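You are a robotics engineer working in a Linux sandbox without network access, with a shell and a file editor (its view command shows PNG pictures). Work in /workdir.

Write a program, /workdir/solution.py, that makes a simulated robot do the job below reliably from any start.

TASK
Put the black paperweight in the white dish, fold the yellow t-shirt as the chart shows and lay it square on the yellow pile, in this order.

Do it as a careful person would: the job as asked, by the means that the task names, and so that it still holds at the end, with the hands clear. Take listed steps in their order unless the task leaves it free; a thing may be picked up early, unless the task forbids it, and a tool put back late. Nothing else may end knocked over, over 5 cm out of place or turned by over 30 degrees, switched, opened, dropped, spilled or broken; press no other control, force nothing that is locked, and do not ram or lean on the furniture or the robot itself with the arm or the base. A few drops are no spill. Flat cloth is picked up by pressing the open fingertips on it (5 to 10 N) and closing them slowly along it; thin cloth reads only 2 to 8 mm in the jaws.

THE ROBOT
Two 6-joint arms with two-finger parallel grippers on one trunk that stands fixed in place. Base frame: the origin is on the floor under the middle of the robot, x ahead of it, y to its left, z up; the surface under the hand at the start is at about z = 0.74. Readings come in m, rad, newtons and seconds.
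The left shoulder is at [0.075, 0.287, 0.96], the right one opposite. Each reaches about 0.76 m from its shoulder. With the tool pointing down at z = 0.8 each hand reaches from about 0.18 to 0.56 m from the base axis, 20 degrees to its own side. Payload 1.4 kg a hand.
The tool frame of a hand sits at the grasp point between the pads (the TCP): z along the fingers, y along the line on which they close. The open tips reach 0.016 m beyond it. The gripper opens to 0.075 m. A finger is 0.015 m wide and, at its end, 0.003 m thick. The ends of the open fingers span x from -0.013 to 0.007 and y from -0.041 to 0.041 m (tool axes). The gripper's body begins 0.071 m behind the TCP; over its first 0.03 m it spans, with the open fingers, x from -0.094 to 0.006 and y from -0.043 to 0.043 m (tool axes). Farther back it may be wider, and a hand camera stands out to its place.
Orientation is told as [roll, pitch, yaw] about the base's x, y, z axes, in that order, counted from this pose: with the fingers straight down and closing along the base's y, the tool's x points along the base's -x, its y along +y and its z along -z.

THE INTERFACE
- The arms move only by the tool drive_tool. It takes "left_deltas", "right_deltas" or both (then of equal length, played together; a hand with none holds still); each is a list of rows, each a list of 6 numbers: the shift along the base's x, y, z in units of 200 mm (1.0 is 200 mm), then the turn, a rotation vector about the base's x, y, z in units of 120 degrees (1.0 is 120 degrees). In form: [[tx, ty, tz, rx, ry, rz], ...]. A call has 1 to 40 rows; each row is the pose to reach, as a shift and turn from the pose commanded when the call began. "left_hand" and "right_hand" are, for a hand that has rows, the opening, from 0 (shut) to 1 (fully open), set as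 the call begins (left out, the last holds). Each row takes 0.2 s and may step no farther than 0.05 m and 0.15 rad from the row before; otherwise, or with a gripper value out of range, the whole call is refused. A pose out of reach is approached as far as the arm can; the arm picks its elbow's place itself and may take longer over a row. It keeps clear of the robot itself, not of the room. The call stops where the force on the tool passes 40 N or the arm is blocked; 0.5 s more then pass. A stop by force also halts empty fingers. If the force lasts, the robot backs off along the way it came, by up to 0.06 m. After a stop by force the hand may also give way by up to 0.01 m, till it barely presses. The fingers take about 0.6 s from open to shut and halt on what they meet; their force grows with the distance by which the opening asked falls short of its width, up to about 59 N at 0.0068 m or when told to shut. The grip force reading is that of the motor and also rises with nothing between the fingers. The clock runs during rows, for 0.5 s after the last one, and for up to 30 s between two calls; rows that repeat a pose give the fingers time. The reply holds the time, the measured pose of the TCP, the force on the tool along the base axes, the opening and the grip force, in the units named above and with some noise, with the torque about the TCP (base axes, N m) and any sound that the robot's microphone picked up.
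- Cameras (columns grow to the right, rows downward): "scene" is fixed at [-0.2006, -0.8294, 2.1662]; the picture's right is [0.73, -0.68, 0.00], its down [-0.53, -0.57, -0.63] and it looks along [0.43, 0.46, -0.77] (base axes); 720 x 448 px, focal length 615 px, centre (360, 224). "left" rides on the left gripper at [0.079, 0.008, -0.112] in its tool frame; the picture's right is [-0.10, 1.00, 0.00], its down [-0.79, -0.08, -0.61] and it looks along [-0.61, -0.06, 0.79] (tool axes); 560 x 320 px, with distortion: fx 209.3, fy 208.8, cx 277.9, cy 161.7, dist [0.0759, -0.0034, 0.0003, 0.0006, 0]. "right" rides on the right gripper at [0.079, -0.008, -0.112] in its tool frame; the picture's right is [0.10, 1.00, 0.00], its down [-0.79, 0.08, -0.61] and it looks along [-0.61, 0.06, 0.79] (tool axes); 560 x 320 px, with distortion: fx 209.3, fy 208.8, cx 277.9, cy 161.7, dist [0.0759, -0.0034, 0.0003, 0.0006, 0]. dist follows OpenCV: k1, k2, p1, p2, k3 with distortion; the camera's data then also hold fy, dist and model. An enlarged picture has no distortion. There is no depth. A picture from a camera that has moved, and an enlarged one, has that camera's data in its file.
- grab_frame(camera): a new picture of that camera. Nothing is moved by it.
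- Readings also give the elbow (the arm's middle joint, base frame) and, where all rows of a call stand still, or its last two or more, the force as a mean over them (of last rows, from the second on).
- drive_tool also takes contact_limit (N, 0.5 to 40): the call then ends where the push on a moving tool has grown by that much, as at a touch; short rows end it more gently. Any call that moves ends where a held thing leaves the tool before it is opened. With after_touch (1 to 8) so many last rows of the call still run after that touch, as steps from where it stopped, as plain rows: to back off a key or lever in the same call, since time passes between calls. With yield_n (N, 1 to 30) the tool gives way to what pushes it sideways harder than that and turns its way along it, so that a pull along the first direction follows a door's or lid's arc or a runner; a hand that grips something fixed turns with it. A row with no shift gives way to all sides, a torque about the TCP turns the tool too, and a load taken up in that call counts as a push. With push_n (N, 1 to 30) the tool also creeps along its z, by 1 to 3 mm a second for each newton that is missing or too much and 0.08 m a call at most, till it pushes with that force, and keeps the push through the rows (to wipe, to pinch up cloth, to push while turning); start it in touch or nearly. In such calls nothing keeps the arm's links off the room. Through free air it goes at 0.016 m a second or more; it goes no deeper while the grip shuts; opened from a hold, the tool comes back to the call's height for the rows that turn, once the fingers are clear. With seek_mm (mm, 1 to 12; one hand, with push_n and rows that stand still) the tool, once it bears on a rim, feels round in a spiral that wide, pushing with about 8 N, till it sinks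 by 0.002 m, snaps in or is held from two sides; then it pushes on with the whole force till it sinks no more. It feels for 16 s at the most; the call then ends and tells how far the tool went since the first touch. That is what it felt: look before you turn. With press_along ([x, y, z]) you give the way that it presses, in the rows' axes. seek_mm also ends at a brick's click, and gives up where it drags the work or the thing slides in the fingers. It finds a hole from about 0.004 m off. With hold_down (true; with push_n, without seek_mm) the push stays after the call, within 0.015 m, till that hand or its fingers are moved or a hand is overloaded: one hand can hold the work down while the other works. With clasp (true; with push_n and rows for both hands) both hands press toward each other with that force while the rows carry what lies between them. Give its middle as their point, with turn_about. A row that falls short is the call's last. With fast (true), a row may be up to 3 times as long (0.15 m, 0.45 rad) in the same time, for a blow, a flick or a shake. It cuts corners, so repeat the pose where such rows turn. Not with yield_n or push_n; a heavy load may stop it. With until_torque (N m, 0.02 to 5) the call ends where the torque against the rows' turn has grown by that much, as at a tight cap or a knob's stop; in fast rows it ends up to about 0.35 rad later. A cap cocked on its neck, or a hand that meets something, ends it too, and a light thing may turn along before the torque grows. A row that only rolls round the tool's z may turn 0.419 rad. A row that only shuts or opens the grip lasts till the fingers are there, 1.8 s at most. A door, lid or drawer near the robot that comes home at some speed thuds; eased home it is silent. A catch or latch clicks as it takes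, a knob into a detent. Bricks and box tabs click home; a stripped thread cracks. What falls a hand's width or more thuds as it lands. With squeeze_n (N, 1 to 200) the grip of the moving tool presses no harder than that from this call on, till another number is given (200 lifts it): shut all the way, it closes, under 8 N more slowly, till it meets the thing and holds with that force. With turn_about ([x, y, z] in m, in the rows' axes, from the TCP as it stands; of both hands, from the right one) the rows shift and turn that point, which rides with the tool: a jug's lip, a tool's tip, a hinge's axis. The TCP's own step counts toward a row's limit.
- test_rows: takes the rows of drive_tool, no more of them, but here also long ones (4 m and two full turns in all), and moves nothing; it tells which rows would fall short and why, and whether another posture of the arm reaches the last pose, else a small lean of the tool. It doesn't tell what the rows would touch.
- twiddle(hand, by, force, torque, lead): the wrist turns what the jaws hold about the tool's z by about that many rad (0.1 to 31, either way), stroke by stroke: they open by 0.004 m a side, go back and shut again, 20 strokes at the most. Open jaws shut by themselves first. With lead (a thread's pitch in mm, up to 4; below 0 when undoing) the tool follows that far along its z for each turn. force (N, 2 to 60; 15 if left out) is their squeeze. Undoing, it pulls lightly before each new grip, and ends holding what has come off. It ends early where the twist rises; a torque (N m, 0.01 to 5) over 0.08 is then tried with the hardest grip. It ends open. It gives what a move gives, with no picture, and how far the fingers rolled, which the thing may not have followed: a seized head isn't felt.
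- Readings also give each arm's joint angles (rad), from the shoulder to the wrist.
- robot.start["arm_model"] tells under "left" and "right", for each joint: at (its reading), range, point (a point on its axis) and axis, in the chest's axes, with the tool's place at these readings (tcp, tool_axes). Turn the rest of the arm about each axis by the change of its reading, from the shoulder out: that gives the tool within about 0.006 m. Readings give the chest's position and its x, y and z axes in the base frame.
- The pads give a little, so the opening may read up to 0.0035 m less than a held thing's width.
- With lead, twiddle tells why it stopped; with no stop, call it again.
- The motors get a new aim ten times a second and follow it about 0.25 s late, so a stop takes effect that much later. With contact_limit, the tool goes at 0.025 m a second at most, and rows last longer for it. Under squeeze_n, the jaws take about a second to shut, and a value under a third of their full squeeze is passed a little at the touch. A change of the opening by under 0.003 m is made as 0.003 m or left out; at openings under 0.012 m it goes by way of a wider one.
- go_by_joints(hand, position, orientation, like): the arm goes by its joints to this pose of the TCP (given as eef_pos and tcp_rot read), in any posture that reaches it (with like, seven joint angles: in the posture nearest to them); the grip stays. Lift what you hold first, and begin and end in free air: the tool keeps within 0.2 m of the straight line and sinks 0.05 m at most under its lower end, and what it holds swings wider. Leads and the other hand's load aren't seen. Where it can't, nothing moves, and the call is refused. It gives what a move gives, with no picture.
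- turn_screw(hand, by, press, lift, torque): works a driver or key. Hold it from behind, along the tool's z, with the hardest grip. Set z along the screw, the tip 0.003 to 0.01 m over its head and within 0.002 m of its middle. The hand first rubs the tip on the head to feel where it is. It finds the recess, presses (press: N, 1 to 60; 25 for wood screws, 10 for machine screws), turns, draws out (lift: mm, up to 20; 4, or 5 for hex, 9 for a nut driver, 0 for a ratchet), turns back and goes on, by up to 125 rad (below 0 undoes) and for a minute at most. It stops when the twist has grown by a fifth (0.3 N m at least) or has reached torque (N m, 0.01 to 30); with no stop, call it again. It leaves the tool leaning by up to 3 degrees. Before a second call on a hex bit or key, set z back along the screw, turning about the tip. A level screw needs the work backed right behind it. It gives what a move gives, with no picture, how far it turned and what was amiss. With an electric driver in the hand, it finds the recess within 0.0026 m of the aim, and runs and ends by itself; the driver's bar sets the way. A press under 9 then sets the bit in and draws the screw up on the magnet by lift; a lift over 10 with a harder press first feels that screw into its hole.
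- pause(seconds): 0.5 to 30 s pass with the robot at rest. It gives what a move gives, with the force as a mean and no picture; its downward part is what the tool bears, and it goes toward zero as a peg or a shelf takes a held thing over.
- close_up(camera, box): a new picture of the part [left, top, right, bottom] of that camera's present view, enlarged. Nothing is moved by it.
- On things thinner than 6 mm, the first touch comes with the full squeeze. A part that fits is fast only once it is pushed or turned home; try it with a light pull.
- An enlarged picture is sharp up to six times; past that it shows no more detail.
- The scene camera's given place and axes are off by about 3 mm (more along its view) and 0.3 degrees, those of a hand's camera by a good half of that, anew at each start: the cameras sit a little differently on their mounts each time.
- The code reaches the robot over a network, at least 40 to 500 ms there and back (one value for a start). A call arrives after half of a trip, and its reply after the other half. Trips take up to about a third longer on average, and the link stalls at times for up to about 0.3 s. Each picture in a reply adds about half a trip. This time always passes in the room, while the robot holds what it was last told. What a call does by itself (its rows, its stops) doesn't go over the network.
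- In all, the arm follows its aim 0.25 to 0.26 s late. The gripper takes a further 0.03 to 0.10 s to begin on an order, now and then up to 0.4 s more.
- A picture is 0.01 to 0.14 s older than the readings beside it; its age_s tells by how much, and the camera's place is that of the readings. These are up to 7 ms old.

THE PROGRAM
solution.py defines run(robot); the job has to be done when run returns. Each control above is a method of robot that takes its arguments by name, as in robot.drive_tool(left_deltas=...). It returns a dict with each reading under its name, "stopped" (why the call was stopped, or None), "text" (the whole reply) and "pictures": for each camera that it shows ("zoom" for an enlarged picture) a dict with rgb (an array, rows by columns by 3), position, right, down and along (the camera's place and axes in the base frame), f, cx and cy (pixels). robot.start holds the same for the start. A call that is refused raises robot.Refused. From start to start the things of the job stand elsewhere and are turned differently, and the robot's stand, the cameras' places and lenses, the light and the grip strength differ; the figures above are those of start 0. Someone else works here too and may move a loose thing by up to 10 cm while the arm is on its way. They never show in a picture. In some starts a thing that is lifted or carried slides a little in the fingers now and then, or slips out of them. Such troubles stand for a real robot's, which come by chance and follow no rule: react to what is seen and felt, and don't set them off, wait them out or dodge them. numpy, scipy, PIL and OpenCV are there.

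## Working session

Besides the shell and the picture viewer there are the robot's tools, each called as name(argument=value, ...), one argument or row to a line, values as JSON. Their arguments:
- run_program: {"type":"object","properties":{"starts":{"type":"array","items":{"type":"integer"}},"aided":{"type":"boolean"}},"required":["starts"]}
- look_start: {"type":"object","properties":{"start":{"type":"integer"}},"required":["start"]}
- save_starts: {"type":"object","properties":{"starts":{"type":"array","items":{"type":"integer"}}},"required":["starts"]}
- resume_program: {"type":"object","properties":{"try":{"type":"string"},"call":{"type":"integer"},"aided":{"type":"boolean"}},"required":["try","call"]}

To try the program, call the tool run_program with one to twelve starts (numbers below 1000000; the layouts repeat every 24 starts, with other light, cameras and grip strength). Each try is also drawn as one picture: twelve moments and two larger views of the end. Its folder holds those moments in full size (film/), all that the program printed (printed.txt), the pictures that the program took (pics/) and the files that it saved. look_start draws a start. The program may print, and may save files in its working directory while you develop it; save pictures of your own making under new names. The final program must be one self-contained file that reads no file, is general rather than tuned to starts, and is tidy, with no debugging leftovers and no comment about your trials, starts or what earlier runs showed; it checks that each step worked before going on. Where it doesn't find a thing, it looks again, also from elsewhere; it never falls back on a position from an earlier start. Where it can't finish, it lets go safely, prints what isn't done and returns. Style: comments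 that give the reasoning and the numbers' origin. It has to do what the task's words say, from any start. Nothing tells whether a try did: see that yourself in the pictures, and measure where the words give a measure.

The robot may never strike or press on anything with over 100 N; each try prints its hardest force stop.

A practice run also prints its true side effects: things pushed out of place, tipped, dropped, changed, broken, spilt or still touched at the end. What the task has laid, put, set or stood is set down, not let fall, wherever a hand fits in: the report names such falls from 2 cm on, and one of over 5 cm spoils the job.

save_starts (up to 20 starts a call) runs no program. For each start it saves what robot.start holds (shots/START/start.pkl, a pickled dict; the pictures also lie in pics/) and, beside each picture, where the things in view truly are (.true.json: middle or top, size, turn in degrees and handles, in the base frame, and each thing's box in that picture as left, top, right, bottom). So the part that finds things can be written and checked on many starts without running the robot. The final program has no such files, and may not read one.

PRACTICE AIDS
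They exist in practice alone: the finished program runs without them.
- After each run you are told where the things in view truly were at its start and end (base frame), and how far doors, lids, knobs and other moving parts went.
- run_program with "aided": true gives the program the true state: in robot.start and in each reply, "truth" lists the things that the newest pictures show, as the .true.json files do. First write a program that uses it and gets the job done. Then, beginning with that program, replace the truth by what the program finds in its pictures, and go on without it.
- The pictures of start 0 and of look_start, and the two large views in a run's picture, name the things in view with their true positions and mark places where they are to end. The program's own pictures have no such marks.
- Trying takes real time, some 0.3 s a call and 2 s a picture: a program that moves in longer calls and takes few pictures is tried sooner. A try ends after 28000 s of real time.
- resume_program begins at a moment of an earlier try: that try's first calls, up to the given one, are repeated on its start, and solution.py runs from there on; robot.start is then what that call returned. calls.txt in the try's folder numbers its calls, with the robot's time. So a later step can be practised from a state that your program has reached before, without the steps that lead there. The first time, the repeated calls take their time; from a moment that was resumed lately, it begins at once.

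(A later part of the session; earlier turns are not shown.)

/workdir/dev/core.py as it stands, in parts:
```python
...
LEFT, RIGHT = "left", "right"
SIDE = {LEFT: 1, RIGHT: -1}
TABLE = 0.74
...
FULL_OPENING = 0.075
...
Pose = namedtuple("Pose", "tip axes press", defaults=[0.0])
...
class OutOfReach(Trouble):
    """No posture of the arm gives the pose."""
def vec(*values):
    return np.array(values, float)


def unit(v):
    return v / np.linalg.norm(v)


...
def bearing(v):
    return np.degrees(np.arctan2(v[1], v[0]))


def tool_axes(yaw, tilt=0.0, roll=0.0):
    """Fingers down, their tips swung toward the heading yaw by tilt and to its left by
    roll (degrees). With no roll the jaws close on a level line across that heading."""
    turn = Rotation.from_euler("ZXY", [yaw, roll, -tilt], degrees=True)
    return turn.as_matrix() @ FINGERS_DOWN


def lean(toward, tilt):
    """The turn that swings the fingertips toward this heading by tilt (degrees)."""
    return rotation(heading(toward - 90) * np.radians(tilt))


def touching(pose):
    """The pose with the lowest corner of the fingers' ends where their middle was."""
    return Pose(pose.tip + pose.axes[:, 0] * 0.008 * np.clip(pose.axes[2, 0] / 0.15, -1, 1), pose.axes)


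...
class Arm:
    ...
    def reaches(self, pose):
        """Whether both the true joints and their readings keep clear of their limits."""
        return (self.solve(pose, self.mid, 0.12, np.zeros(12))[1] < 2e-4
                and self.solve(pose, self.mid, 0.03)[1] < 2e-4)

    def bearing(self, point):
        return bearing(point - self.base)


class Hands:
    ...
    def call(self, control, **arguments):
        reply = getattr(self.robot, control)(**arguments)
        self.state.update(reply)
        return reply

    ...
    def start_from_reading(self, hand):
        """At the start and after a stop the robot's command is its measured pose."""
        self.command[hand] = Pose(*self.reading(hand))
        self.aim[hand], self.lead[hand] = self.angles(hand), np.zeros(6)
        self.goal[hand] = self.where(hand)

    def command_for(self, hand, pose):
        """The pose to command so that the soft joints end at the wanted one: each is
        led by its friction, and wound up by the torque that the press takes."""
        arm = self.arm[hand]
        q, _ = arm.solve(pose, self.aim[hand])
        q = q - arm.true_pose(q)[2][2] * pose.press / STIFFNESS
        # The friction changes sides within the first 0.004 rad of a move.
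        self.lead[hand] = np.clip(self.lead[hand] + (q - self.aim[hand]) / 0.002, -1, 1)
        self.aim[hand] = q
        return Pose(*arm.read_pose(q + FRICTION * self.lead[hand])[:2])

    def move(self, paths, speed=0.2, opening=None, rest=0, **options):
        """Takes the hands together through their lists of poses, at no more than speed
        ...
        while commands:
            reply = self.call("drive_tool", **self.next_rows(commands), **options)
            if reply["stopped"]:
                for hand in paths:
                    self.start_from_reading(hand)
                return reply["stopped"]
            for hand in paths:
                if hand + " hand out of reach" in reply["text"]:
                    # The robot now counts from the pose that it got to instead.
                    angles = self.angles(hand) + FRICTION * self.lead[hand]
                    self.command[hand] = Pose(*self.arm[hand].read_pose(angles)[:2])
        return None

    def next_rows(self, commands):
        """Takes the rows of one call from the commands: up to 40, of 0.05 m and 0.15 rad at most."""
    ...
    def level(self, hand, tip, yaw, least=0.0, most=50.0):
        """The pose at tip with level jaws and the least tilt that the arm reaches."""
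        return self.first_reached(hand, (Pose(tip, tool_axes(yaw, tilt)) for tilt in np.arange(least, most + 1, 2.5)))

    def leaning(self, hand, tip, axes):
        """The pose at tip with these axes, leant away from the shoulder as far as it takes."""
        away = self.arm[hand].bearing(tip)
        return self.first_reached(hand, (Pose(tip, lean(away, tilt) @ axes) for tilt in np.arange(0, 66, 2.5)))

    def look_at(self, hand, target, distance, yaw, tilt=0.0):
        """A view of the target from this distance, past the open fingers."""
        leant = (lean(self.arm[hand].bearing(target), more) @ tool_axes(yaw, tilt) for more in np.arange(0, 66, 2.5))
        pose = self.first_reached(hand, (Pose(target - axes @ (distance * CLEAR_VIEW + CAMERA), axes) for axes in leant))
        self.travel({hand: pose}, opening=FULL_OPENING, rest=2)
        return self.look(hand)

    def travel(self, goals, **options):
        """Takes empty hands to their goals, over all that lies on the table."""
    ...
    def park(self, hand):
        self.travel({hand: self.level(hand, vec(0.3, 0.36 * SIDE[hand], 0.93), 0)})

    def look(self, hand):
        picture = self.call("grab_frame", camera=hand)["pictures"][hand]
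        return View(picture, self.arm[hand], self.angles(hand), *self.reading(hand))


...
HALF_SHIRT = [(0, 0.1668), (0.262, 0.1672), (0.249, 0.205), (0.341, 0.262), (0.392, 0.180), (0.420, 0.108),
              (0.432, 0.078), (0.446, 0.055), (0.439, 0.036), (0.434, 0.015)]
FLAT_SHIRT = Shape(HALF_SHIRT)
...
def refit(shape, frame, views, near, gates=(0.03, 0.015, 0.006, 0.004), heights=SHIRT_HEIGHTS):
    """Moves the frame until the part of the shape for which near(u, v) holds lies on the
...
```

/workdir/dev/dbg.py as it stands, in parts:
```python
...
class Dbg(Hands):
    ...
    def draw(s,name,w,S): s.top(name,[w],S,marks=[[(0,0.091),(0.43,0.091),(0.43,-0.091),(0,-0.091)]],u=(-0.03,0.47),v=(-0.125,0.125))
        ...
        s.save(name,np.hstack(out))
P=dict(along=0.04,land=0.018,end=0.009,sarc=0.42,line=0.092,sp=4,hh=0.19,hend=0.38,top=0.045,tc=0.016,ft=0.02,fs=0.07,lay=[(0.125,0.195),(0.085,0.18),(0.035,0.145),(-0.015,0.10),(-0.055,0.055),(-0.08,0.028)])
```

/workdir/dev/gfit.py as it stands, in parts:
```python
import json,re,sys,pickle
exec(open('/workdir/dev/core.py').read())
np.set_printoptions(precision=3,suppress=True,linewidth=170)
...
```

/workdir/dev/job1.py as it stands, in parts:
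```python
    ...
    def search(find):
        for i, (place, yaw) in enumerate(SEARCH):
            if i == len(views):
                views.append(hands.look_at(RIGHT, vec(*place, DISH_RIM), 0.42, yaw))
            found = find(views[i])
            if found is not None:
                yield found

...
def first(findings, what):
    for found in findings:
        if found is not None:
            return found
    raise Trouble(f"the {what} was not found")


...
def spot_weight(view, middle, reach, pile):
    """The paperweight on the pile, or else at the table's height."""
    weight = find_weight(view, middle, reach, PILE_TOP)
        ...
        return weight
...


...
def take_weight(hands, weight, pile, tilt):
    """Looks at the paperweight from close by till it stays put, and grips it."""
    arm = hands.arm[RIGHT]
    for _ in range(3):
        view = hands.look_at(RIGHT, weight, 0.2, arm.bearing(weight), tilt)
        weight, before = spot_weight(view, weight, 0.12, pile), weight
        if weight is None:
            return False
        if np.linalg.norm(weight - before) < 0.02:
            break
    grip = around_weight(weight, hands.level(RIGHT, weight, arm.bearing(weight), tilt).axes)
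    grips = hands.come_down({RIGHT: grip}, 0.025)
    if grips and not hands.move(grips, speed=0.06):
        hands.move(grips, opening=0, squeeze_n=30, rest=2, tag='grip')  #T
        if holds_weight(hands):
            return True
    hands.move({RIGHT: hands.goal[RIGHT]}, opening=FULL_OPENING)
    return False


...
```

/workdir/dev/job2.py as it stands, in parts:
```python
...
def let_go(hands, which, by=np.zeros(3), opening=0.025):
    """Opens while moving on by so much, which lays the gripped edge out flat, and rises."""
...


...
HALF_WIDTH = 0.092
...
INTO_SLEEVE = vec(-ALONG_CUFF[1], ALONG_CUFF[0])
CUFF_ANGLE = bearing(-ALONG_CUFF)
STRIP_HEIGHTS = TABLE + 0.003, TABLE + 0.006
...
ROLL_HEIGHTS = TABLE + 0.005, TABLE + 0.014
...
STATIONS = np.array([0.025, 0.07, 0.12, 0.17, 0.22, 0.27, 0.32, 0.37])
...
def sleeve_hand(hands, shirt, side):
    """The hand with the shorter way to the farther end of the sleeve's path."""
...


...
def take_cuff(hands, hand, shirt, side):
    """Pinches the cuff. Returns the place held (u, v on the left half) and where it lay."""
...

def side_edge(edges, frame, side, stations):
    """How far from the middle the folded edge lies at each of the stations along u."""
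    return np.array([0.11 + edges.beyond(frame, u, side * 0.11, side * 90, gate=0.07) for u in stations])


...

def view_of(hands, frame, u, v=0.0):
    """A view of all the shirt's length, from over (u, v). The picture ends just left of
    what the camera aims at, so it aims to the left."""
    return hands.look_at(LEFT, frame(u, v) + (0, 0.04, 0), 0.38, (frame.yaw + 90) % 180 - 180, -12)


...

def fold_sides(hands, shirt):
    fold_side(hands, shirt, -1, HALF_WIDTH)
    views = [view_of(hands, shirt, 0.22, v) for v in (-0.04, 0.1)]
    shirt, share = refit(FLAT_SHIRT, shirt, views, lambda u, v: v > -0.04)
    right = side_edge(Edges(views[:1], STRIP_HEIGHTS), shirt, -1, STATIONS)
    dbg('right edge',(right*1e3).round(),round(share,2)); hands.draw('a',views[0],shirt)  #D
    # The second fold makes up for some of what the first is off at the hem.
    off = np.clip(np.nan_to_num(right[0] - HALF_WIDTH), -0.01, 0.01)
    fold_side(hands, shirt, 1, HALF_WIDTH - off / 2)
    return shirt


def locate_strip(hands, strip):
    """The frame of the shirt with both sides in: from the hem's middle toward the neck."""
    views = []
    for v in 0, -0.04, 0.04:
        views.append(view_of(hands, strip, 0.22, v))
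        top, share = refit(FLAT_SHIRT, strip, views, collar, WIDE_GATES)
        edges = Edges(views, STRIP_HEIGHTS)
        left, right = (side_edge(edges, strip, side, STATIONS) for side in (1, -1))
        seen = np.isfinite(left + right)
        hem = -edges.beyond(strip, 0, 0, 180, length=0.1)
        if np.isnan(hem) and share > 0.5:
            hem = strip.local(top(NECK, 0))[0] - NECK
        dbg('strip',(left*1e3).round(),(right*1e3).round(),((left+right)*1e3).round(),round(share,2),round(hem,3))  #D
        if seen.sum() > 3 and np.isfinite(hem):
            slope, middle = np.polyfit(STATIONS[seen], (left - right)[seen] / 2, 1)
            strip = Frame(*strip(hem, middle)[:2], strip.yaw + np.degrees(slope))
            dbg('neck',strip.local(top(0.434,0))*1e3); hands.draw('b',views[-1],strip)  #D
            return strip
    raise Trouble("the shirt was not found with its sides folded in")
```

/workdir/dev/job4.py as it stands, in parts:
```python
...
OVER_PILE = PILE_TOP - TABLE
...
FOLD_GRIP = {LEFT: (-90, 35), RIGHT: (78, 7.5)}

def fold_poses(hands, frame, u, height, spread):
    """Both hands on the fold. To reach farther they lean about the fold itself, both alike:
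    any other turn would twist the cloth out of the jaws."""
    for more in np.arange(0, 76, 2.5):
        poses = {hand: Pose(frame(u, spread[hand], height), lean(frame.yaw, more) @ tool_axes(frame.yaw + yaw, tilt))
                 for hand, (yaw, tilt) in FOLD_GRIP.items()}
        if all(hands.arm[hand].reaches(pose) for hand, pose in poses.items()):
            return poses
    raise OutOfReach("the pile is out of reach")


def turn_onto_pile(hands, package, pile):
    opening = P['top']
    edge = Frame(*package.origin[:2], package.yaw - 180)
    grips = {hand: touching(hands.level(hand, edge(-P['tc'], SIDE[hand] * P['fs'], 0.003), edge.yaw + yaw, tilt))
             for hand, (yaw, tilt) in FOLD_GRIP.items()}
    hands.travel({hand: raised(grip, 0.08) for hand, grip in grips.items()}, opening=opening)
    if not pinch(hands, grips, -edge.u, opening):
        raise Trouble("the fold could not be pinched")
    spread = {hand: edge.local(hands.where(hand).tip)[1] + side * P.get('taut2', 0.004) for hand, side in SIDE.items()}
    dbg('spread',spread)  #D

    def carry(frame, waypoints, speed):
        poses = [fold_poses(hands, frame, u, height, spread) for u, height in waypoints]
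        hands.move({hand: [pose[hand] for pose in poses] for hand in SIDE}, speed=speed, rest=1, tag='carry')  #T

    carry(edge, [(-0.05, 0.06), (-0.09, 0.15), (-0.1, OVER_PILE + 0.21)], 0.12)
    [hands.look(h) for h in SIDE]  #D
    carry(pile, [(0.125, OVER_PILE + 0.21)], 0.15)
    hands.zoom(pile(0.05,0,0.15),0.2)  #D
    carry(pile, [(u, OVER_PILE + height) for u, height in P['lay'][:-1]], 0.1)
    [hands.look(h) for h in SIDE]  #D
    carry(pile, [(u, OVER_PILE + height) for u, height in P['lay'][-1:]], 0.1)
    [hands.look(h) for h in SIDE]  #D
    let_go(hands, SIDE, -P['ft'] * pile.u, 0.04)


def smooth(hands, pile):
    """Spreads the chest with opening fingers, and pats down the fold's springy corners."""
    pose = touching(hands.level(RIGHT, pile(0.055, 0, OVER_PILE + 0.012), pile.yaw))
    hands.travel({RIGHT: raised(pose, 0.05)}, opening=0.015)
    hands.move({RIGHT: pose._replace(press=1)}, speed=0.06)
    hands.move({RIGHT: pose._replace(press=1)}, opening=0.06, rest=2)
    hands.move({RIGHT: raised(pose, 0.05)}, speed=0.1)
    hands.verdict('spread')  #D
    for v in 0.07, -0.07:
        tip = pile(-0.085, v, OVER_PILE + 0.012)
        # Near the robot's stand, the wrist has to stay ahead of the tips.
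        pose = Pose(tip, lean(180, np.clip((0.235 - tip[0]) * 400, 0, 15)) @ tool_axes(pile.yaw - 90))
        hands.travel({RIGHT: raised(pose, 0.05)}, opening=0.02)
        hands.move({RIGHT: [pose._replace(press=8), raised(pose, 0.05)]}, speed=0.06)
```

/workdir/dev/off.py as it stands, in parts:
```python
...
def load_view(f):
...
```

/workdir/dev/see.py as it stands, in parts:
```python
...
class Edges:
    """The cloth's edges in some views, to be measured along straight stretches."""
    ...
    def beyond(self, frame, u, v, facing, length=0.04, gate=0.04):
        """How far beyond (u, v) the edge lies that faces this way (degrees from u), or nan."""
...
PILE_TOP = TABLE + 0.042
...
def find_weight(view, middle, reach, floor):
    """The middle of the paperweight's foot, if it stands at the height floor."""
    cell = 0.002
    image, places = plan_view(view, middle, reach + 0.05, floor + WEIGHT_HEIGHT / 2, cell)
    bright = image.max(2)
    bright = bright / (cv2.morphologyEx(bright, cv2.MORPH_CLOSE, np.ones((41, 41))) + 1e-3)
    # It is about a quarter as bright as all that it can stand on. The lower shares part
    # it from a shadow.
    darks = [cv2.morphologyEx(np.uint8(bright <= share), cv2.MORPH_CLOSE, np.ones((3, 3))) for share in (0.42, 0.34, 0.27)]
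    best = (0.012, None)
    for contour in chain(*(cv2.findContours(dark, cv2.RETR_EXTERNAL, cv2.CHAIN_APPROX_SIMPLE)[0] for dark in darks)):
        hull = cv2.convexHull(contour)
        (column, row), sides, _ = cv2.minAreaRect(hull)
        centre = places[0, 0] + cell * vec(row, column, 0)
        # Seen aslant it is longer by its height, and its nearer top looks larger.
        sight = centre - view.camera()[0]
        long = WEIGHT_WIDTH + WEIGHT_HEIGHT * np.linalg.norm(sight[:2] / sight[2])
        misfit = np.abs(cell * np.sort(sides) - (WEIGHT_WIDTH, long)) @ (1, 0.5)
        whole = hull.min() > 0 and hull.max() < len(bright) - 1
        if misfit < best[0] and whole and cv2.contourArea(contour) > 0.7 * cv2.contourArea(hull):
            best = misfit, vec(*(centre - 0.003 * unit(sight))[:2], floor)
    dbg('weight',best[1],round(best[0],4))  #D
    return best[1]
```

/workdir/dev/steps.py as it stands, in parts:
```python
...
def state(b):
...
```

View /tmp/sheet.png

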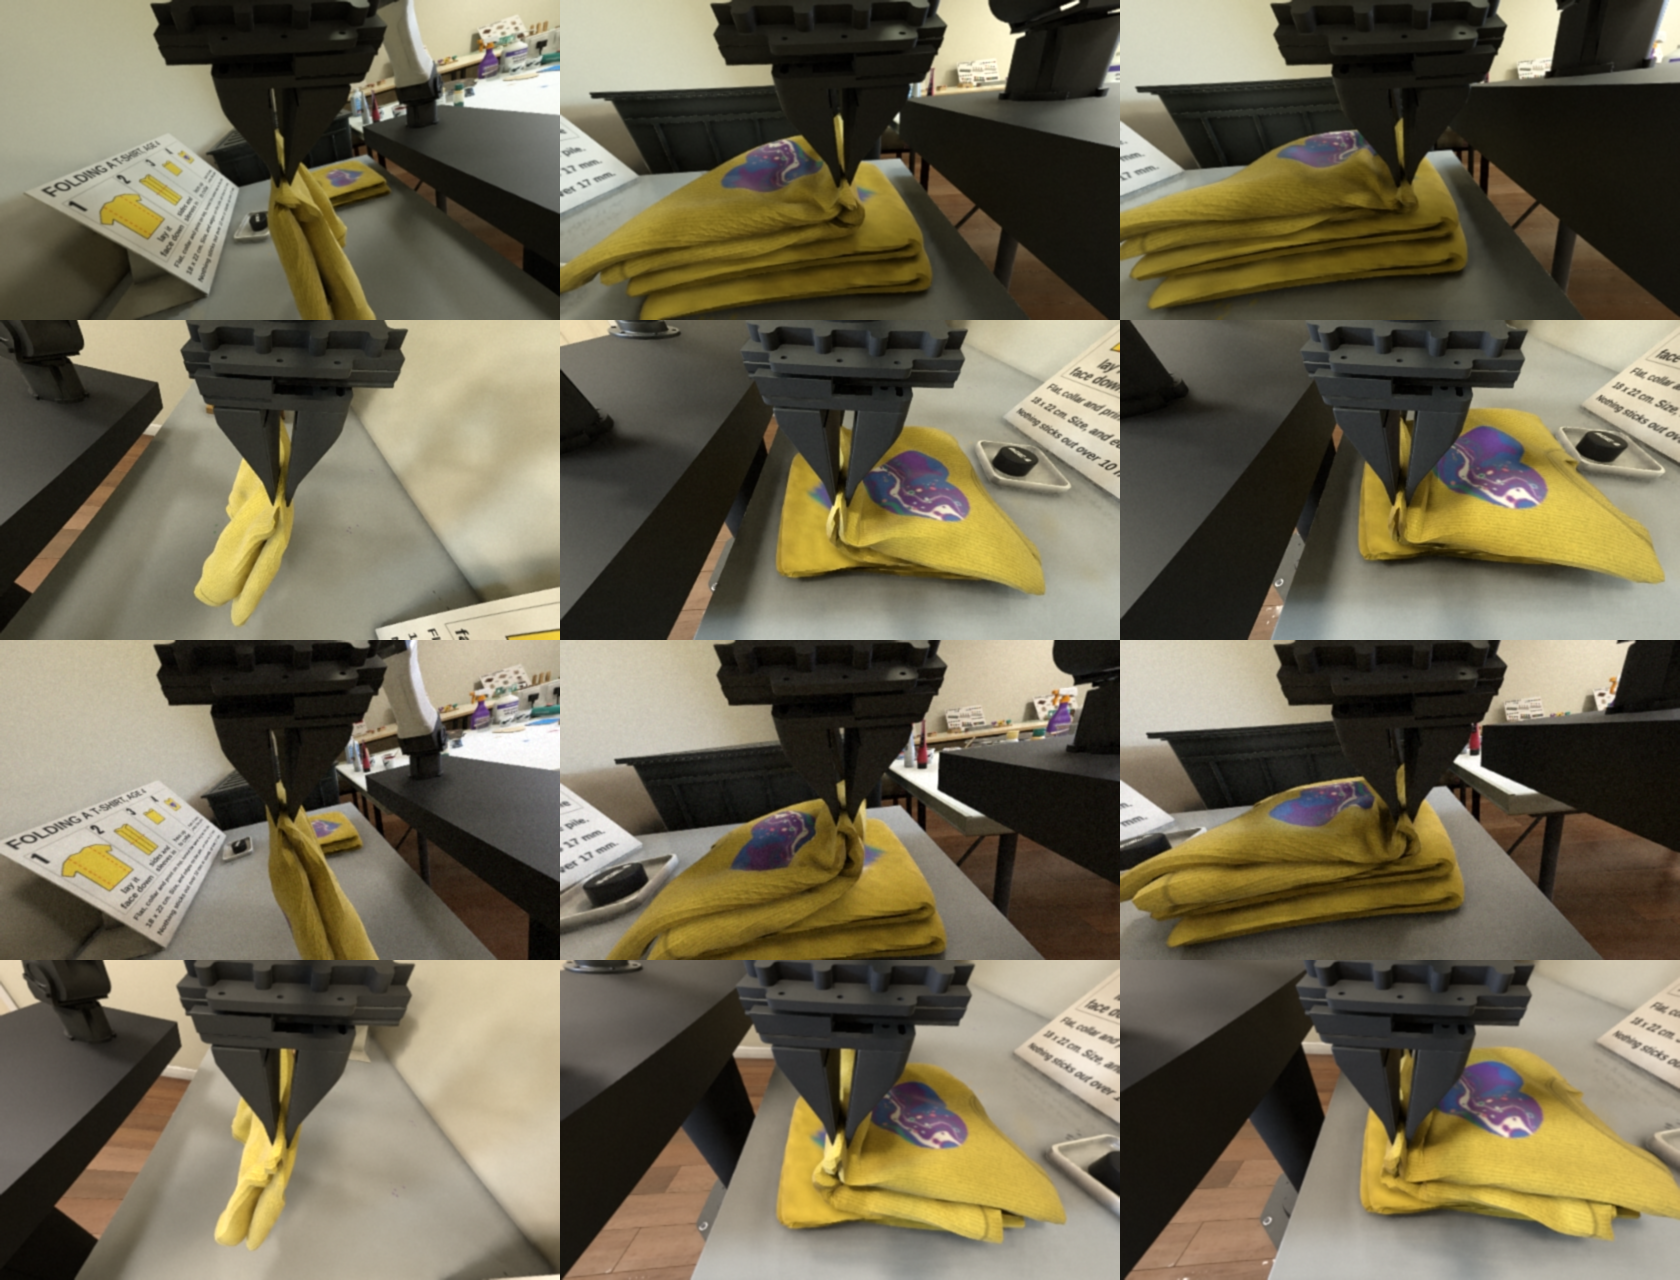

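```bash
cd /workdir; python3 - <<'E'
s=open('dev/core.py').read()
old=s[s.index("                    # The robot now counts from the pose that it got to instead."):s.index("        return None\n\n    def next_rows")]
s=s.replace(old,"                    self.take_stock(hand)\n")
s=s.replace('''    def command_for(self, hand, pose):''','''    def take_stock(self, hand):
        """After a row that fell short the robot's command is unknown: this sets it anew."""
        self.start_from_reading(hand)
        with suppress(self.robot.Refused):
            self.call("go_by_joints", hand=hand, position=list(self.state[hand + "_eef_pos"]),
                      orientation=list(self.state[hand + "_tcp_rot"]), like=list(self.state[hand + "_joint angles"]))

    def command_for(self, hand, pose):''')
open('dev/core.py','w').write(s)

s=open('dev/see.py').read()
s=s.replace("    bright = image.max(2)\n","    bright = image.max(2)\n    bright[bright == 0] = np.median(bright)  # outside the picture\n")
open('dev/see.py','w').write(s)

s=open('dev/job1.py').read()
s=s.replace('''        if weight is None:
            weight = first(search(''','''        if weight is None:
            view = hands.look_at(RIGHT, pile(0, 0, PILE_TOP - TABLE), 0.28, hands.arm[RIGHT].bearing(pile.origin))
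            weight = spot_weight(view, pile.origin, 0.13, pile)
        if weight is None:
            weight = first(search(''')
open('dev/job1.py','w').write(s)

s=open('dev/job2.py').read()
a=s.index("def side_edge("); b=s.index("def view_of")
s=s[:a]+'''def side_edge(edges, frame, side, stations, near=0.11):
    """How far from the middle the shirt's edge lies at each of the stations along u."""
    return np.array([near + edges.beyond(frame, u, side * near, side * 90, gate=0.07) for u in stations])


def width_at_hem(view, shirt, side, other):
    """From the rolling fold on this side to the other side's edge, which lies near other."""
    roll = side_edge(Edges([view], ROLL_HEIGHTS), shirt, side, STATIONS)
    far = side_edge(Edges([view], STRIP_HEIGHTS), shirt, -side, STATIONS, other)
    dbg('watch',view.arm.name,(roll*1e3).round(),(far*1e3).round()[:5],((roll+far-other)*1e3).round()[:3])  #D
    # The edges are about straight, so a stretch that the fingers hide does not matter.
    ends = []
    for edge in roll[:5], far[:5]:
        seen = np.isfinite(edge)
        ends.append(np.polyval(np.polyfit(STATIONS[:5][seen], edge[seen], 1), 0.04) if seen.sum() > 1 else np.nan)
    return ends[0] + (other if np.isnan(ends[1]) else ends[1])


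def fold_side(hands, shirt, side, line, other):
    """Draws the sleeve over to its mirror image about the fold's line; the side follows.
    Before it is let go, the other hand watches the hem's end come in to the line."""
    hand, mirror = sleeve_hand(hands, shirt, side), vec(1, side)
    watcher = LEFT if hand == RIGHT else RIGHT
    hands.park(watcher)
    place, start = take_cuff(hands, hand, shirt, side)
    radius = place[1] - line
    # The bend takes up 0.005 m. The hem's end is left too wide, as it can only be drawn in.
    end = vec(place[0] - P['end'], line - radius + 0.005)
    # The second sleeve lands on the first.
    landing = P['land'] + 0.002 * side

    def pose(place, height, share):
        tip, yaw = shirt(*place * mirror, height), shirt.yaw + side * CUFF_ANGLE * (1 - 2 * share)
        with suppress(OutOfReach):
            return touching(hands.level(hand, tip, yaw))
        return touching(hands.leaning(hand, tip, tool_axes(yaw, 30)))

    # A low arc peels the side over; a high one would lift the body and drag it along.
    arc = (0.1, 0.13, 0.4), (0.3, 0.25, 0.8), (0.5, 0.29, 1), (0.7, 0.22, 1), (0.9, 0.08, 1), (1, 0, 1)
    path = [pose(start + share * (end - start), arch * radius + rise * landing, share) for share, arch, rise in arc]
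    hands.move({hand: path}, speed=0.12, tag='over')  #T
    post = np.maximum(shirt(0.08, SIDE[watcher] * 0.15, 0.16), (0.27, -1, 0))
    hands.travel({watcher: hands.leaning(watcher, post, tool_axes(shirt.yaw - SIDE[watcher] * 90, 5))},
                 opening=FULL_OPENING, rest=2)
    for _ in range(4):
        view = hands.look(watcher)
        excess = width_at_hem(view, shirt, side, other) - other - HALF_WIDTH
        dbg('excess',round(excess*1e3,1)); hands.draw('w',view,shirt)  #D
        if not excess > 0.004:
            break
        # A step toward the collar swings the fold, and draws its end in by up to twice as much.
        end[0] += np.clip(excess / 2, 0.004, 0.014)
        hands.move({hand: pose(end, landing, 1)}, speed=0.05, rest=1, tag='more')  #T
    hands.park(watcher)
    let_go(hands, [hand], 0.035 * (shirt(*INTO_SLEEVE * (-1, side)) - shirt.origin))
    hands.park(RIGHT)


'''+s[b:]
a=s.index("def fold_sides"); b=s.index("def locate_strip")
s=s[:a]+'''def fold_sides(hands, shirt):
    # The second sleeve, drawn across the first, widens the first fold at the shoulder.
    fold_side(hands, shirt, -1, HALF_WIDTH - 0.002, HALF_SHIRT[0][1])
    views = [view_of(hands, shirt, 0.22, v) for v in (-0.04, 0.1)]
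    shirt, share = refit(FLAT_SHIRT, shirt, views, lambda u, v: v > -0.04)
    dbg('right edge',(side_edge(Edges(views[:1], STRIP_HEIGHTS), shirt, -1, STATIONS)*1e3).round(),round(share,2)); hands.draw('a',views[0],shirt)  #D
    fold_side(hands, shirt, 1, HALF_WIDTH + 0.005, HALF_WIDTH)
    return shirt


'''+s[b:]
open('dev/job2.py','w').write(s)

s=open('dev/job4.py').read()
a=s.index("def fold_poses"); b=s.index("def turn_onto_pile")
s=s[:a]+'''def near_stand(x):
    """The lean (degrees) that keeps a wrist ahead of the robot's stand with the tips at x."""
    return np.clip((0.235 - x) * 400, 0, 15)


def fold_poses(hands, frame, u, height, spread, pull):
    """Both hands on the fold, which they pull this way (along u, up). The left hand's
    slanting fingers hold 0.017 m less of the cloth, so it leads by that much. To reach
    farther both lean about the fold itself: any other turn would twist the cloth."""
    lead = 0.0085 * unit(vec(*pull))
    tips = {hand: frame(u + side * lead[0], spread[hand], height + side * lead[1]) for hand, side in SIDE.items()}
    for more in np.arange(-near_stand(tips[LEFT][0]), 76, 2.5):
        poses = {hand: Pose(tips[hand], lean(frame.yaw, more) @ tool_axes(frame.yaw + yaw, tilt))
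                 for hand, (yaw, tilt) in FOLD_GRIP.items()}
        if all(hands.arm[hand].reaches(pose) for hand, pose in poses.items()):
            return poses
    raise OutOfReach("the pile is out of reach")


'''+s[b:]
a=s.index("    def carry(frame, waypoints, speed)"); b=s.index("def smooth")
s=s[:a]+'''    def carry(frame, waypoints, neck, speed):
        poses = [fold_poses(hands, frame, u, height, spread, (u - neck, height)) for u, height in waypoints]
        hands.move({hand: [pose[hand] for pose in poses] for hand in SIDE}, speed=speed, rest=1, tag='carry')  #T

    carry(edge, [(-0.05, 0.06), (-0.09, 0.15), (-0.1, OVER_PILE + 0.207)], -0.1, 0.12)
    carry(pile, [(0.125, OVER_PILE + 0.207)], 0.125, 0.15)
    carry(pile, [(u, OVER_PILE + height) for u, height in P['lay']], 0.125, 0.1)
    [hands.look(h) for h in SIDE]  #D
    let_go(hands, SIDE, -P['ft'] * pile.u, 0.04)


'''+s[b:]
s=s.replace("lean(180, np.clip((0.235 - tip[0]) * 400, 0, 15))","lean(180, near_stand(tip[0]))")
open('dev/job4.py','w').write(s)
s=open('dev/dbg.py').read()
s=s.replace("P=dict(along=0.04,land=0.018,end=0.009,","P=dict(along=0.04,land=0.018,end=0.004,").replace("hend=0.38","hend=0.39").replace("(-0.08,0.028)","(-0.088,0.028)")
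open('dev/dbg.py','w').write(s)
E
cat > dev/lg.sh <<'E'
#!/bin/bash
# usage: lg.sh run 'regex' [starts]
r=$1; p=$2; shift; shift
if [ $# = 0 ]; then ds=$(ls -d /workdir/runs/${r}_start* | sort -V); else ds=$(for s in "$@"; do echo /workdir/runs/${r}_start$s; done); fi
for d in $ds; do echo "== ${d##*start}"; grep -hE "$p|!!|^<run|^[A-Za-z]*Error" $d/log.txt | sed 's/\.\([] ]\)/\1/g; s/  */ /g; s/\[ /[/g; s/nan/-/g; s/, /,/g; s/approached as far as the arm can: //' | cut -c1-170; done
E
chmod +x dev/lg.sh; python3 dev/build.py core see dbg job1 job2 job3 job4 e27; python3 - <<'E'
import sys; sys.path.insert(0,'/workdir/dev')
from off import *
def dbg(*a): print(*a)
exec(open('/workdir/dev/see.py').read())
w=load_view('/workdir/runs/042_start1/023_right.pkl'); find_weight(w,vec(.48,-.27),0.3,PILE_TOP)
E
```

```text
weight [ 0.3058 -0.2554  0.782 ] 0.0047
```

run_program(
  starts=[0,1,3,5,6,7,8,9],
  aided=true,
)

```text
start 0: the program ran to its end; ended at 245 s after 125 calls; force stops 0; side effects: none; picture: runs/043_start0/film.png
truly, at the start (base frame, m): black paperweight middle [0.394, -0.251, 0.794], turned -94.0 degrees; tee dish top [0.63, -0.291, 0.744], turned -110.0 degrees; yellow t-shirt middle [0.498, 0.137, 0.742], its own corners (two of the hem, then the upper outer ends) [[0.277, -0.042, 0.742], [0.257, 0.29, 0.742], [0.598, 0.396, 0.743], [0.627, -0.108, 0.743]], the middle of its top edge [0.701, 0.149, 0.742], 100% lying open; folded yellow t-shirt middle [0.411, -0.255, 0.771], turned -92.0 degrees; folded yellow t-shirt middle [0.41, -0.254, 0.75], turned -95.0 degrees; white dish middle [0.63, -0.291, 0.748], turned -110.0 degrees
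truly, at the end (base frame, m): black paperweight middle [0.62, -0.293, 0.756], turned -101.0 degrees; tee dish top [0.63, -0.291, 0.744], turned -110.0 degrees; yellow t-shirt middle [0.398, -0.249, 0.795], its own corners (two of the hem, then the upper outer ends) [[0.482, -0.15, 0.771], [0.478, -0.29, 0.792], [0.448, -0.198, 0.787], [0.444, -0.309, 0.812]], the middle of its top edge [0.518, -0.253, 0.783], 29% lying open; folded yellow t-shirt middle [0.41, -0.255, 0.771], turned -92.0 degrees; folded yellow t-shirt middle [0.409, -0.254, 0.75], turned -95.0 degrees; white dish middle [0.63, -0.291, 0.748], turned -110.0 degrees; folding chart middle [0.834, -0.152, 0.873], turned -90.0 degrees

start 1: the program ran to its end; ended at 222 s after 122 calls; force stops 0; side effects: child tee is still touched; picture: runs/043_start1/film.png
truly, at the start (base frame, m): black paperweight middle [0.3, -0.251, 0.794], turned -91.0 degrees; tee dish top [0.535, -0.192, 0.744], turned -72.0 degrees; yellow t-shirt middle [0.426, 0.14, 0.742], its own corners (two of the hem, then the upper outer ends) [[0.195, -0.027, 0.742], [0.195, 0.306, 0.742], [0.541, 0.392, 0.743], [0.541, -0.113, 0.743]], the middle of its top edge [0.629, 0.14, 0.742], 100% lying open; folded yellow t-shirt middle [0.318, -0.255, 0.771], turned -90.0 degrees; folded yellow t-shirt middle [0.316, -0.252, 0.75], turned -92.0 degrees; white dish middle [0.535, -0.192, 0.748], turned -72.0 degrees
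truly, at the end (base frame, m): black paperweight middle [0.508, -0.199, 0.764], turned -87.0 degrees; tee dish top [0.535, -0.192, 0.744], turned -71.0 degrees; yellow t-shirt middle [0.411, 0.058, 0.752], its own corners (two of the hem, then the upper outer ends) [[0.318, 0.124, 0.766], [0.324, -0.018, 0.761], [0.384, 0.116, 0.749], [0.368, 0.031, 0.751]], the middle of its top edge [0.297, 0.06, 0.742], 26% lying open; white dish middle [0.535, -0.192, 0.748], turned -71.0 degrees; folded yellow t-shirt middle [0.316, -0.252, 0.75], turned -92.0 degrees; folded yellow t-shirt middle [0.318, -0.255, 0.771], turned -90.0 degrees; folding chart middle [0.723, -0.218, 0.873], turned -89.0 degrees

start 3: the program ran to its end; ended at 239 s after 119 calls; force stops 0; side effects: none; picture: runs/043_start3/film.png
truly, at the start (base frame, m): black paperweight middle [0.343, -0.277, 0.794], turned -95.0 degrees; tee dish top [0.623, -0.18, 0.744], turned -86.0 degrees; yellow t-shirt middle [0.441, 0.171, 0.742], its own corners (two of the hem, then the upper outer ends) [[0.206, 0.01, 0.742], [0.214, 0.342, 0.742], [0.562, 0.42, 0.743], [0.55, -0.084, 0.743]], the middle of its top edge [0.644, 0.166, 0.742], 100% lying open; folded yellow t-shirt middle [0.36, -0.282, 0.771], turned -94.0 degrees; folded yellow t-shirt middle [0.359, -0.282, 0.75], turned -96.0 degrees; white dish middle [0.623, -0.18, 0.748], turned -86.0 degrees; folding chart middle [0.8, -0.22, 0.873], turned -90.0 degrees
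truly, at the end (base frame, m): black paperweight middle [0.623, -0.181, 0.756], turned -87.0 degrees; tee dish top [0.623, -0.18, 0.744], turned -86.0 degrees; yellow t-shirt middle [0.404, 0.053, 0.753], its own corners (two of the hem, then the upper outer ends) [[0.295, 0.076, 0.773], [0.345, -0.024, 0.76], [0.352, 0.104, 0.751], [0.374, 0.01, 0.751]], the middle of its top edge [0.291, 0.011, 0.742], 27% lying open; white dish middle [0.623, -0.18, 0.748], turned -86.0 degrees; folded yellow t-shirt middle [0.359, -0.282, 0.75], turned -96.0 degrees; folded yellow t-shirt middle [0.36, -0.282, 0.771], turned -94.0 degrees; folding chart middle [0.8, -0.22, 0.873], turned -90.0 degrees; cup divider middle [0.389, 0.58, 0.778], turned -90.0 degrees

start 5: the program ran to its end; ended at 228 s after 129 calls; force stops 0; side effects: none; picture: runs/043_start5/film.png
truly, at the start (base frame, m): black paperweight middle [0.389, -0.257, 0.794], turned -89.0 degrees; tee dish top [0.652, -0.187, 0.744], turned -100.0 degrees; yellow t-shirt middle [0.512, 0.146, 0.742], its own corners (two of the hem, then the upper outer ends) [[0.28, -0.02, 0.742], [0.281, 0.313, 0.742], [0.628, 0.398, 0.743], [0.626, -0.107, 0.743]], the middle of its top edge [0.715, 0.145, 0.742], 100% lying open; folded yellow t-shirt middle [0.407, -0.259, 0.771], turned -88.0 degrees; folded yellow t-shirt middle [0.405, -0.255, 0.75], turned -90.0 degrees
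truly, at the end (base frame, m): black paperweight middle [0.648, -0.187, 0.756], turned -87.0 degrees; tee dish top [0.652, -0.187, 0.744], turned -100.0 degrees; yellow t-shirt middle [0.395, -0.255, 0.794], its own corners (two of the hem, then the upper outer ends) [[0.47, -0.159, 0.781], [0.475, -0.314, 0.798], [0.44, -0.236, 0.786], [0.463, -0.248, 0.788]], the middle of its top edge [0.51, -0.243, 0.783], 31% lying open; folded yellow t-shirt middle [0.406, -0.259, 0.771], turned -88.0 degrees; folded yellow t-shirt middle [0.405, -0.255, 0.75], turned -90.0 degrees; white dish middle [0.652, -0.187, 0.748], turned -100.0 degrees

start 6: the program ran to its end; ended at 268 s after 134 calls; force stops 0; side effects: none; picture: runs/043_start6/film.png
truly, at the start (base frame, m): black paperweight middle [0.339, -0.265, 0.794], turned -93.0 degrees; tee dish top [0.595, -0.228, 0.744], turned -75.0 degrees; yellow t-shirt middle [0.451, 0.155, 0.742], its own corners (two of the hem, then the upper outer ends) [[0.226, -0.019, 0.742], [0.214, 0.313, 0.742], [0.557, 0.411, 0.743], [0.575, -0.093, 0.743]], the middle of its top edge [0.654, 0.162, 0.742], 100% lying open; folded yellow t-shirt middle [0.357, -0.269, 0.771], turned -92.0 degrees; folded yellow t-shirt middle [0.355, -0.268, 0.75], turned -94.0 degrees; white dish middle [0.595, -0.228, 0.748], turned -75.0 degrees
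truly, at the end (base frame, m): black paperweight middle [0.59, -0.229, 0.756], turned -92.0 degrees; tee dish top [0.595, -0.228, 0.744], turned -75.0 degrees; yellow t-shirt middle [0.349, -0.262, 0.794], its own corners (two of the hem, then the upper outer ends) [[0.436, -0.177, 0.784], [0.418, -0.327, 0.788], [0.402, -0.224, 0.789], [0.415, -0.298, 0.794]], the middle of its top edge [0.474, -0.267, 0.782], 31% lying open; folded yellow t-shirt middle [0.357, -0.269, 0.771], turned -92.0 degrees; folded yellow t-shirt middle [0.355, -0.268, 0.75], turned -94.0 degrees; white dish middle [0.595, -0.228, 0.748], turned -75.0 degrees; folding chart middle [0.795, -0.184, 0.873], turned -89.0 degrees

start 7: the program ran to its end; ended at 261 s after 129 calls; force stops 0; side effects: none; picture: runs/043_start7/film.png
truly, at the start (base frame, m): black paperweight middle [0.301, -0.292, 0.794], turned -91.0 degrees; tee dish top [0.532, -0.391, 0.744], turned -77.0 degrees; yellow t-shirt middle [0.406, 0.029, 0.742], its own corners (two of the hem, then the upper outer ends) [[0.179, -0.143, 0.742], [0.17, 0.189, 0.742], [0.514, 0.284, 0.743], [0.527, -0.22, 0.743]], the middle of its top edge [0.609, 0.034, 0.742], 100% lying open; folded yellow t-shirt middle [0.319, -0.296, 0.771], turned -90.0 degrees; folded yellow t-shirt middle [0.317, -0.293, 0.75], turned -93.0 degrees; white dish middle [0.532, -0.391, 0.748], turned -77.0 degrees
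truly, at the end (base frame, m): black paperweight middle [0.526, -0.392, 0.756], turned -103.0 degrees; tee dish top [0.532, -0.391, 0.744], turned -77.0 degrees; yellow t-shirt middle [0.315, -0.28, 0.793], its own corners (two of the hem, then the upper outer ends) [[0.383, -0.204, 0.782], [0.396, -0.339, 0.792], [0.379, -0.258, 0.789], [0.372, -0.319, 0.8]], the middle of its top edge [0.435, -0.275, 0.782], 29% lying open; folded yellow t-shirt middle [0.318, -0.296, 0.771], turned -90.0 degrees; folded yellow t-shirt middle [0.317, -0.293, 0.75], turned -93.0 degrees; white dish middle [0.532, -0.391, 0.748], turned -77.0 degrees

start 8: the program ran to its end; ended at 257 s after 130 calls; force stops 0; side effects: none; picture: runs/043_start8/film.png
truly, at the start (base frame, m): black paperweight middle [0.397, -0.286, 0.794], turned -86.0 degrees; tee dish top [0.638, -0.271, 0.744], turned -68.0 degrees; yellow t-shirt middle [0.498, 0.121, 0.742], its own corners (two of the hem, then the upper outer ends) [[0.262, -0.039, 0.742], [0.271, 0.294, 0.742], [0.62, 0.37, 0.743], [0.606, -0.135, 0.743]], the middle of its top edge [0.701, 0.115, 0.742], 100% lying open; folded yellow t-shirt middle [0.415, -0.287, 0.771], turned -84.0 degrees; folded yellow t-shirt middle [0.416, -0.281, 0.75], turned -87.0 degrees; white dish middle [0.638, -0.271, 0.748], turned -68.0 degrees
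truly, at the end (base frame, m): black paperweight middle [0.634, -0.271, 0.756], turned -84.0 degrees; tee dish top [0.638, -0.271, 0.744], turned -68.0 degrees; yellow t-shirt middle [0.395, -0.281, 0.795], its own corners (two of the hem, then the upper outer ends) [[0.459, -0.192, 0.789], [0.48, -0.311, 0.786], [0.455, -0.25, 0.787], [0.442, -0.322, 0.807]], the middle of its top edge [0.512, -0.25, 0.783], 30% lying open; folded yellow t-shirt middle [0.415, -0.287, 0.771], turned -84.0 degrees; folded yellow t-shirt middle [0.416, -0.281, 0.75], turned -87.0 degrees; white dish middle [0.638, -0.271, 0.748], turned -68.0 degrees; folding chart middle [0.835, -0.183, 0.873], turned -90.0 degrees

start 9: the program ran to its end; ended at 225 s after 131 calls; force stops 0; side effects: none; picture: runs/043_start9/film.png
truly, at the start (base frame, m): black paperweight middle [0.338, -0.316, 0.794], turned -94.0 degrees; tee dish top [0.555, -0.308, 0.744], turned -91.0 degrees; yellow t-shirt middle [0.476, 0.14, 0.742], its own corners (two of the hem, then the upper outer ends) [[0.245, -0.027, 0.742], [0.245, 0.306, 0.742], [0.591, 0.392, 0.743], [0.591, -0.113, 0.743]], the middle of its top edge [0.679, 0.14, 0.742], 100% lying open; folded yellow t-shirt middle [0.355, -0.321, 0.771], turned -93.0 degrees; folded yellow t-shirt middle [0.354, -0.32, 0.75], turned -95.0 degrees; white dish middle [0.555, -0.308, 0.748], turned -91.0 degrees
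truly, at the end (base frame, m): black paperweight middle [0.53, -0.308, 0.763], turned -92.0 degrees; tee dish top [0.554, -0.308, 0.744], turned -91.0 degrees; yellow t-shirt middle [0.363, -0.32, 0.792], its own corners (two of the hem, then the upper outer ends) [[0.444, -0.216, 0.743], [0.387, -0.366, 0.783], [0.452, -0.348, 0.783], [0.442, -0.336, 0.79]], the middle of its top edge [0.474, -0.327, 0.776], 34% lying open; folded yellow t-shirt middle [0.355, -0.321, 0.771], turned -93.0 degrees; folded yellow t-shirt middle [0.354, -0.32, 0.75], turned -95.0 degrees; white dish middle [0.554, -0.308, 0.748], turned -91.0 degrees; folding chart middle [0.773, -0.216, 0.873], turned -95.0 degrees
```

```bash
cd /workdir; dev/lg.sh 043 'watch|excess|right edge|strip \[|neck \[4|o=0.0|VERD|package'
```

```text
== 0
 watch right [101 100 97 91 90 87 86 85] [162 160 159 158 -] [96 93 90]
 excess 3.6
 right edge [101 96 94 91 83 77 73 69] 0.91
 watch right [108 103 99 97 - - 103 102] [94 91 88 80 73] [111 103 95]
 excess 16.5
 watch right [91 84 86 88 - - 99 99] [92 91 89 82 76] [91 82 82]
 excess -3.3
 strip [85 85 85 84 85 85 86 88] [102 - 94 93 86 83 81 75] [187 - 179 177 172 168 166 163] 1.0 0.004
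 neck [424 -4]
 package [91 90 90 89 91] [82 84 86 82 82] [173 174 176 172 173] fold [220 221 223] 1.0
 package [92 91 90 89 95] [73 76 78 78 80] [165 167 168 167 174] fold [218 218 223] 1.0
VERDICT laid corners [[-101,-80],[104,-84],[98,96],[-113,79]] neck [108 6] own [[68,107],[69,-33],[36,58],[36,-53]] top 38
== 1
 watch right [122 116 107 101 91 83 79 74] [166 166 166 166 -] [121 115 106]
 excess 26.9
 watch right [102 99 94 92 88 80 79 78] [165 165 166 166 -] [100 97 93]
 excess 7.1
 watch right [98 96 93 90 86 78 78 76] [168 167 168 168 -] [99 97 94]
 excess 6.3
 watch right [97 95 92 89 83 77 78 77] [167 167 167 168 -] [97 95 93]
 excess 5.0
 right edge [101 97 95 93 90 85 82 79] 0.86
 watch right [119 114 109 105 - - 98 96] [93 91 90 88 83] [120 113 107]
 excess 26.2
 watch right [96 93 91 88 - - 91 93] [93 92 91 90 86] [97 92 90]
 excess 3.7
 strip [87 87 87 85 85 85 88 89] [101 - 96 94 94 91 88 83] [187 - 183 179 179 176 176 173] 1.0 0.005
 neck [428 3]
 strip [87 87 87 85 84 83 83 83] [101 - 98 97 97 94 93 91] [187 - 185 182 181 177 176 173] 1.0 0.001
 neck [434 1]
 package [82 85 86 86 88] [100 100 95 90 90] [183 185 181 176 178] fold [- 219 220] 0.97
 package [97 91 90 88 92] [83 83 85 86 86] [180 174 174 174 177] fold [218 218 223] 0.97
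<run_path>.Trouble: the fold could not be pinched
== 3
 watch right [- 109 108 - 98 - 89 -] [163 161 159 159 -] [- 104 100]
 excess 16.1
 watch right [- - 97 97 93 87 89 88] [162 161 159 159 -] [- - 89]
 excess 4.2
 watch right [- 96 96 - - - - 87] [164 162 160 159 -] [- 91 89]
 excess -0.1
 right edge [102 98 94 90 87 78 70 64] 0.86
 !![68] right hand out of reach,row 17 (row 17: the arm would meet the other arm; short by 0.023 m and 0.087 rad)
 watch right [105 100 96 91 - - - -] [- - 90 88 81] [- - 94]
 excess 16.8
 watch right [91 86 85 82 - - - -] [92 92 90 89 84] [91 86 83]
 excess -2.1
 strip [87 - 84 82 80 78 76 75] [103 - 97 96 96 92 - 86] [190 - 181 178 176 170 - 161] 1.0 0.005
 neck [415 3]
 strip [- 93 90 87 86 84 84 83] [95 - 92 91 91 88 - 85] [- - 181 178 177 172 - 168] 1.0 -0.007
 neck [431 -1]
 !![87] right hand out of reach,row 3 (row 3: the arm would meet the robot's body; short by 0.006 m and 0.0 rad)
 package [89 89 89 89 86] [85 81 77 76 78] [174 170 166 165 165] fold [219 215 215] 1.0
 package [- 66 75 93 103] [- 123 108 91 79] [- 188 183 184 183] fold [254 232 -] 0.2
<run_path>.Trouble: the fold could not be pinched
== 5
 watch right [91 91 90 88 86 80 81 83] [157 157 158 157 -] [81 81 80]
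 excess -10.6
 right edge [88 86 86 83 78 72 71 71] 0.78
 watch right [105 103 98 94 - - 95 -] [85 83 82 80 76] [98 94 88]
 excess 5.2
 watch right [103 98 94 92 - - 97 -] [83 82 80 78 75] [94 88 83]
 excess 0.3
 strip [99 98 96 96 96 94 95 97] [90 - 85 82 79 75 75 74] [190 - 182 178 175 169 170 170] 1.0 0.0
 neck [424 -9]
 package [86 88 90 93 93] [114 114 112 111 -] [200 201 203 204 -] fold [200 194 192] 0.93
 package [- 79 83 90 95] [98 95 - - 87] [- 174 - - 182] fold [227 218 215] 1.0
 package [- 79 83 90 97] [98 96 - - 86] [- 174 - - 184] fold [226 217 214] 1.0
 package [75 78 82 87 95] [99 96 - 89 88] [174 175 - 176 183] fold [227 218 215] 1.0
VERDICT laid corners [[-103,-87],[105,-88],[76,117],[-115,78]] neck [104 12] own [[67,98],[67,-57],[35,22],[57,9]] top 33
== 6
 watch right [108 105 99 96 92 84 81 79] [166 164 164 164 -] [106 103 96]
 excess 13.0
 watch right [104 100 96 94 87 82 80 79] [165 164 163 163 -] [102 98 93]
 excess 8.8
 watch right [90 89 86 83 82 79 79 80] [165 164 163 163 -] [88 87 83]
 excess -4.4
 right edge [97 93 92 88 84 82 80 77] 0.93
 !![68] right hand out of reach,row 19 (row 19: the arm would meet the other arm; short by 0.007 m and 0.035 rad)
 watch right [105 94 92 94 - - 98 98] [88 87 84 79 76] [101 90 84]
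 excess 4.5
 watch right [104 93 94 96 - - 98 98] [88 88 84 79 76] [100 88 85]
 excess 3.3
 strip [98 97 97 98 97 95 94 94] [98 95 92 88 84 82 80 78] [196 192 189 186 181 177 174 172] 1.0 0.001
 neck [428 -6]
 strip [99 97 95 93 91 88 84 82] [97 95 96 94 91 90 90 90] [196 192 191 187 183 179 174 171] 1.0 0.001
 neck [434 -5]
 package [96 94 94 94 97] [87 86 85 81 82] [184 180 179 175 179] fold [221 219 220] 1.0
 package [107 102 101 100 102] [72 74 78 80 82] [179 176 179 181 184] fold [218 217 221] 1.0
VERDICT laid corners [[-106,-86],[108,-85],[100,107],[-115,86]] neck [117 6] own [[76,95],[63,-56],[43,47],[59,-27]] top 30
== 7
 watch left [88 84 82 79 - - 88 88] [163 163 162 161 160] [85 80 78]
 excess -8.9
 right edge [89 87 85 83 82 83 85 87] 0.72
 watch right [104 96 95 96 - - 94 96] [82 81 80 79 78] [95 85 83]
 excess -1.7
 strip [98 97 96 95 93 93 95 95] [- - 85 84 82 82 82 81] [- - 181 179 175 175 176 176] 1.0 -0.001
 neck [434 2]
 strip [76 76 78 78 78 77 77 76] [- - 106 104 102 102 101 101] [- - 184 182 181 179 179 177] 1.0 0.01
 neck [438 2]
 package [78 79 83 86 88] [108 107 104 97 95] [186 186 187 183 183] fold [226 219 216] 1.0
 package [91 90 88 87 86] [89 - 88 88 88] [180 - 176 175 174] fold [226 222 221] 1.0
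VERDICT laid corners [[-96,-76],[105,-77],[106,112],[-106,96]] neck [117 21] own [[65,92],[78,-43],[61,38],[54,-23]] top 36
== 8
 watch right [101 101 100 97 - - 86 -] [160 159 158 158 -] [94 93 91]
 excess 2.0
 right edge [101 97 95 94 90 84 81 78] 0.9
 watch right [114 108 104 104 - - 97 97] [94 92 91 90 -] [117 108 103]
 excess 21.1
 watch right [114 106 101 99 - - 91 93] [94 94 93 92 87] [116 108 101]
 excess 21.3
 watch right [107 102 97 93 - - 91 93] [93 93 93 91 88] [109 104 98]
 excess 15.4
 watch right [100 97 93 90 - - 88 91] [96 96 95 94 -] [104 101 96]
 excess 11.5
 strip [89 86 85 83 81 81 77 78] [103 - 101 101 102 100 99 97] [192 - 186 184 183 181 176 176] 1.0 0.022
 neck [423 -0]
 package [102 99 98 97 95] [83 81 77 75 81] [184 181 176 172 176] fold [- 226 230] 0.97
 package [107 102 100 96 96] [69 70 75 78 79] [176 172 175 175 175] fold [218 220 229] 1.0
VERDICT laid corners [[-94,-87],[100,-85],[77,115],[-118,88]] neck [100 27] own [[54,90],[62,-31],[44,33],[23,-38]] top 38
== 9
 watch right [100 99 98 92 91 89 88 88] [164 162 159 157 -] [96 94 91]
 excess 4.2
 watch right [99 98 95 91 91 88 87 87] [164 162 159 157 -] [96 93 88]
 excess 3.0
 right edge [103 97 95 93 87 84 80 76] 0.94
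 watch right [120 113 109 107 - - - 100] [95 94 92 84 79] [123 115 109]
 excess 28.8
 watch right [101 98 96 96 - - 95 98] [95 94 92 85 80] [104 99 96]
 excess 11.2
 watch right [90 85 88 89 - - - 99] [94 93 91 84 79] [92 86 87]
 excess -1.7
 strip [85 85 86 86 86 86 86 85] [102 - 95 93 88 85 84 80] [187 - 180 179 174 172 170 165] 1.0 0.004
 neck [427 -9]
 package [99 98 98 96 94] [77 79 81 82 86] [175 177 179 178 180] fold [218 217 221] 1.0
 package [93 93 93 92 94] [75 80 82 - 87] [168 173 175 - 181] fold [216 215 220] 0.97
VERDICT laid corners [[-96,-78],[95,-123],[100,120],[-104,83]] neck [119 0] own [[83,110],[34,-43],[98,-22],[88,-10]] top 33
```

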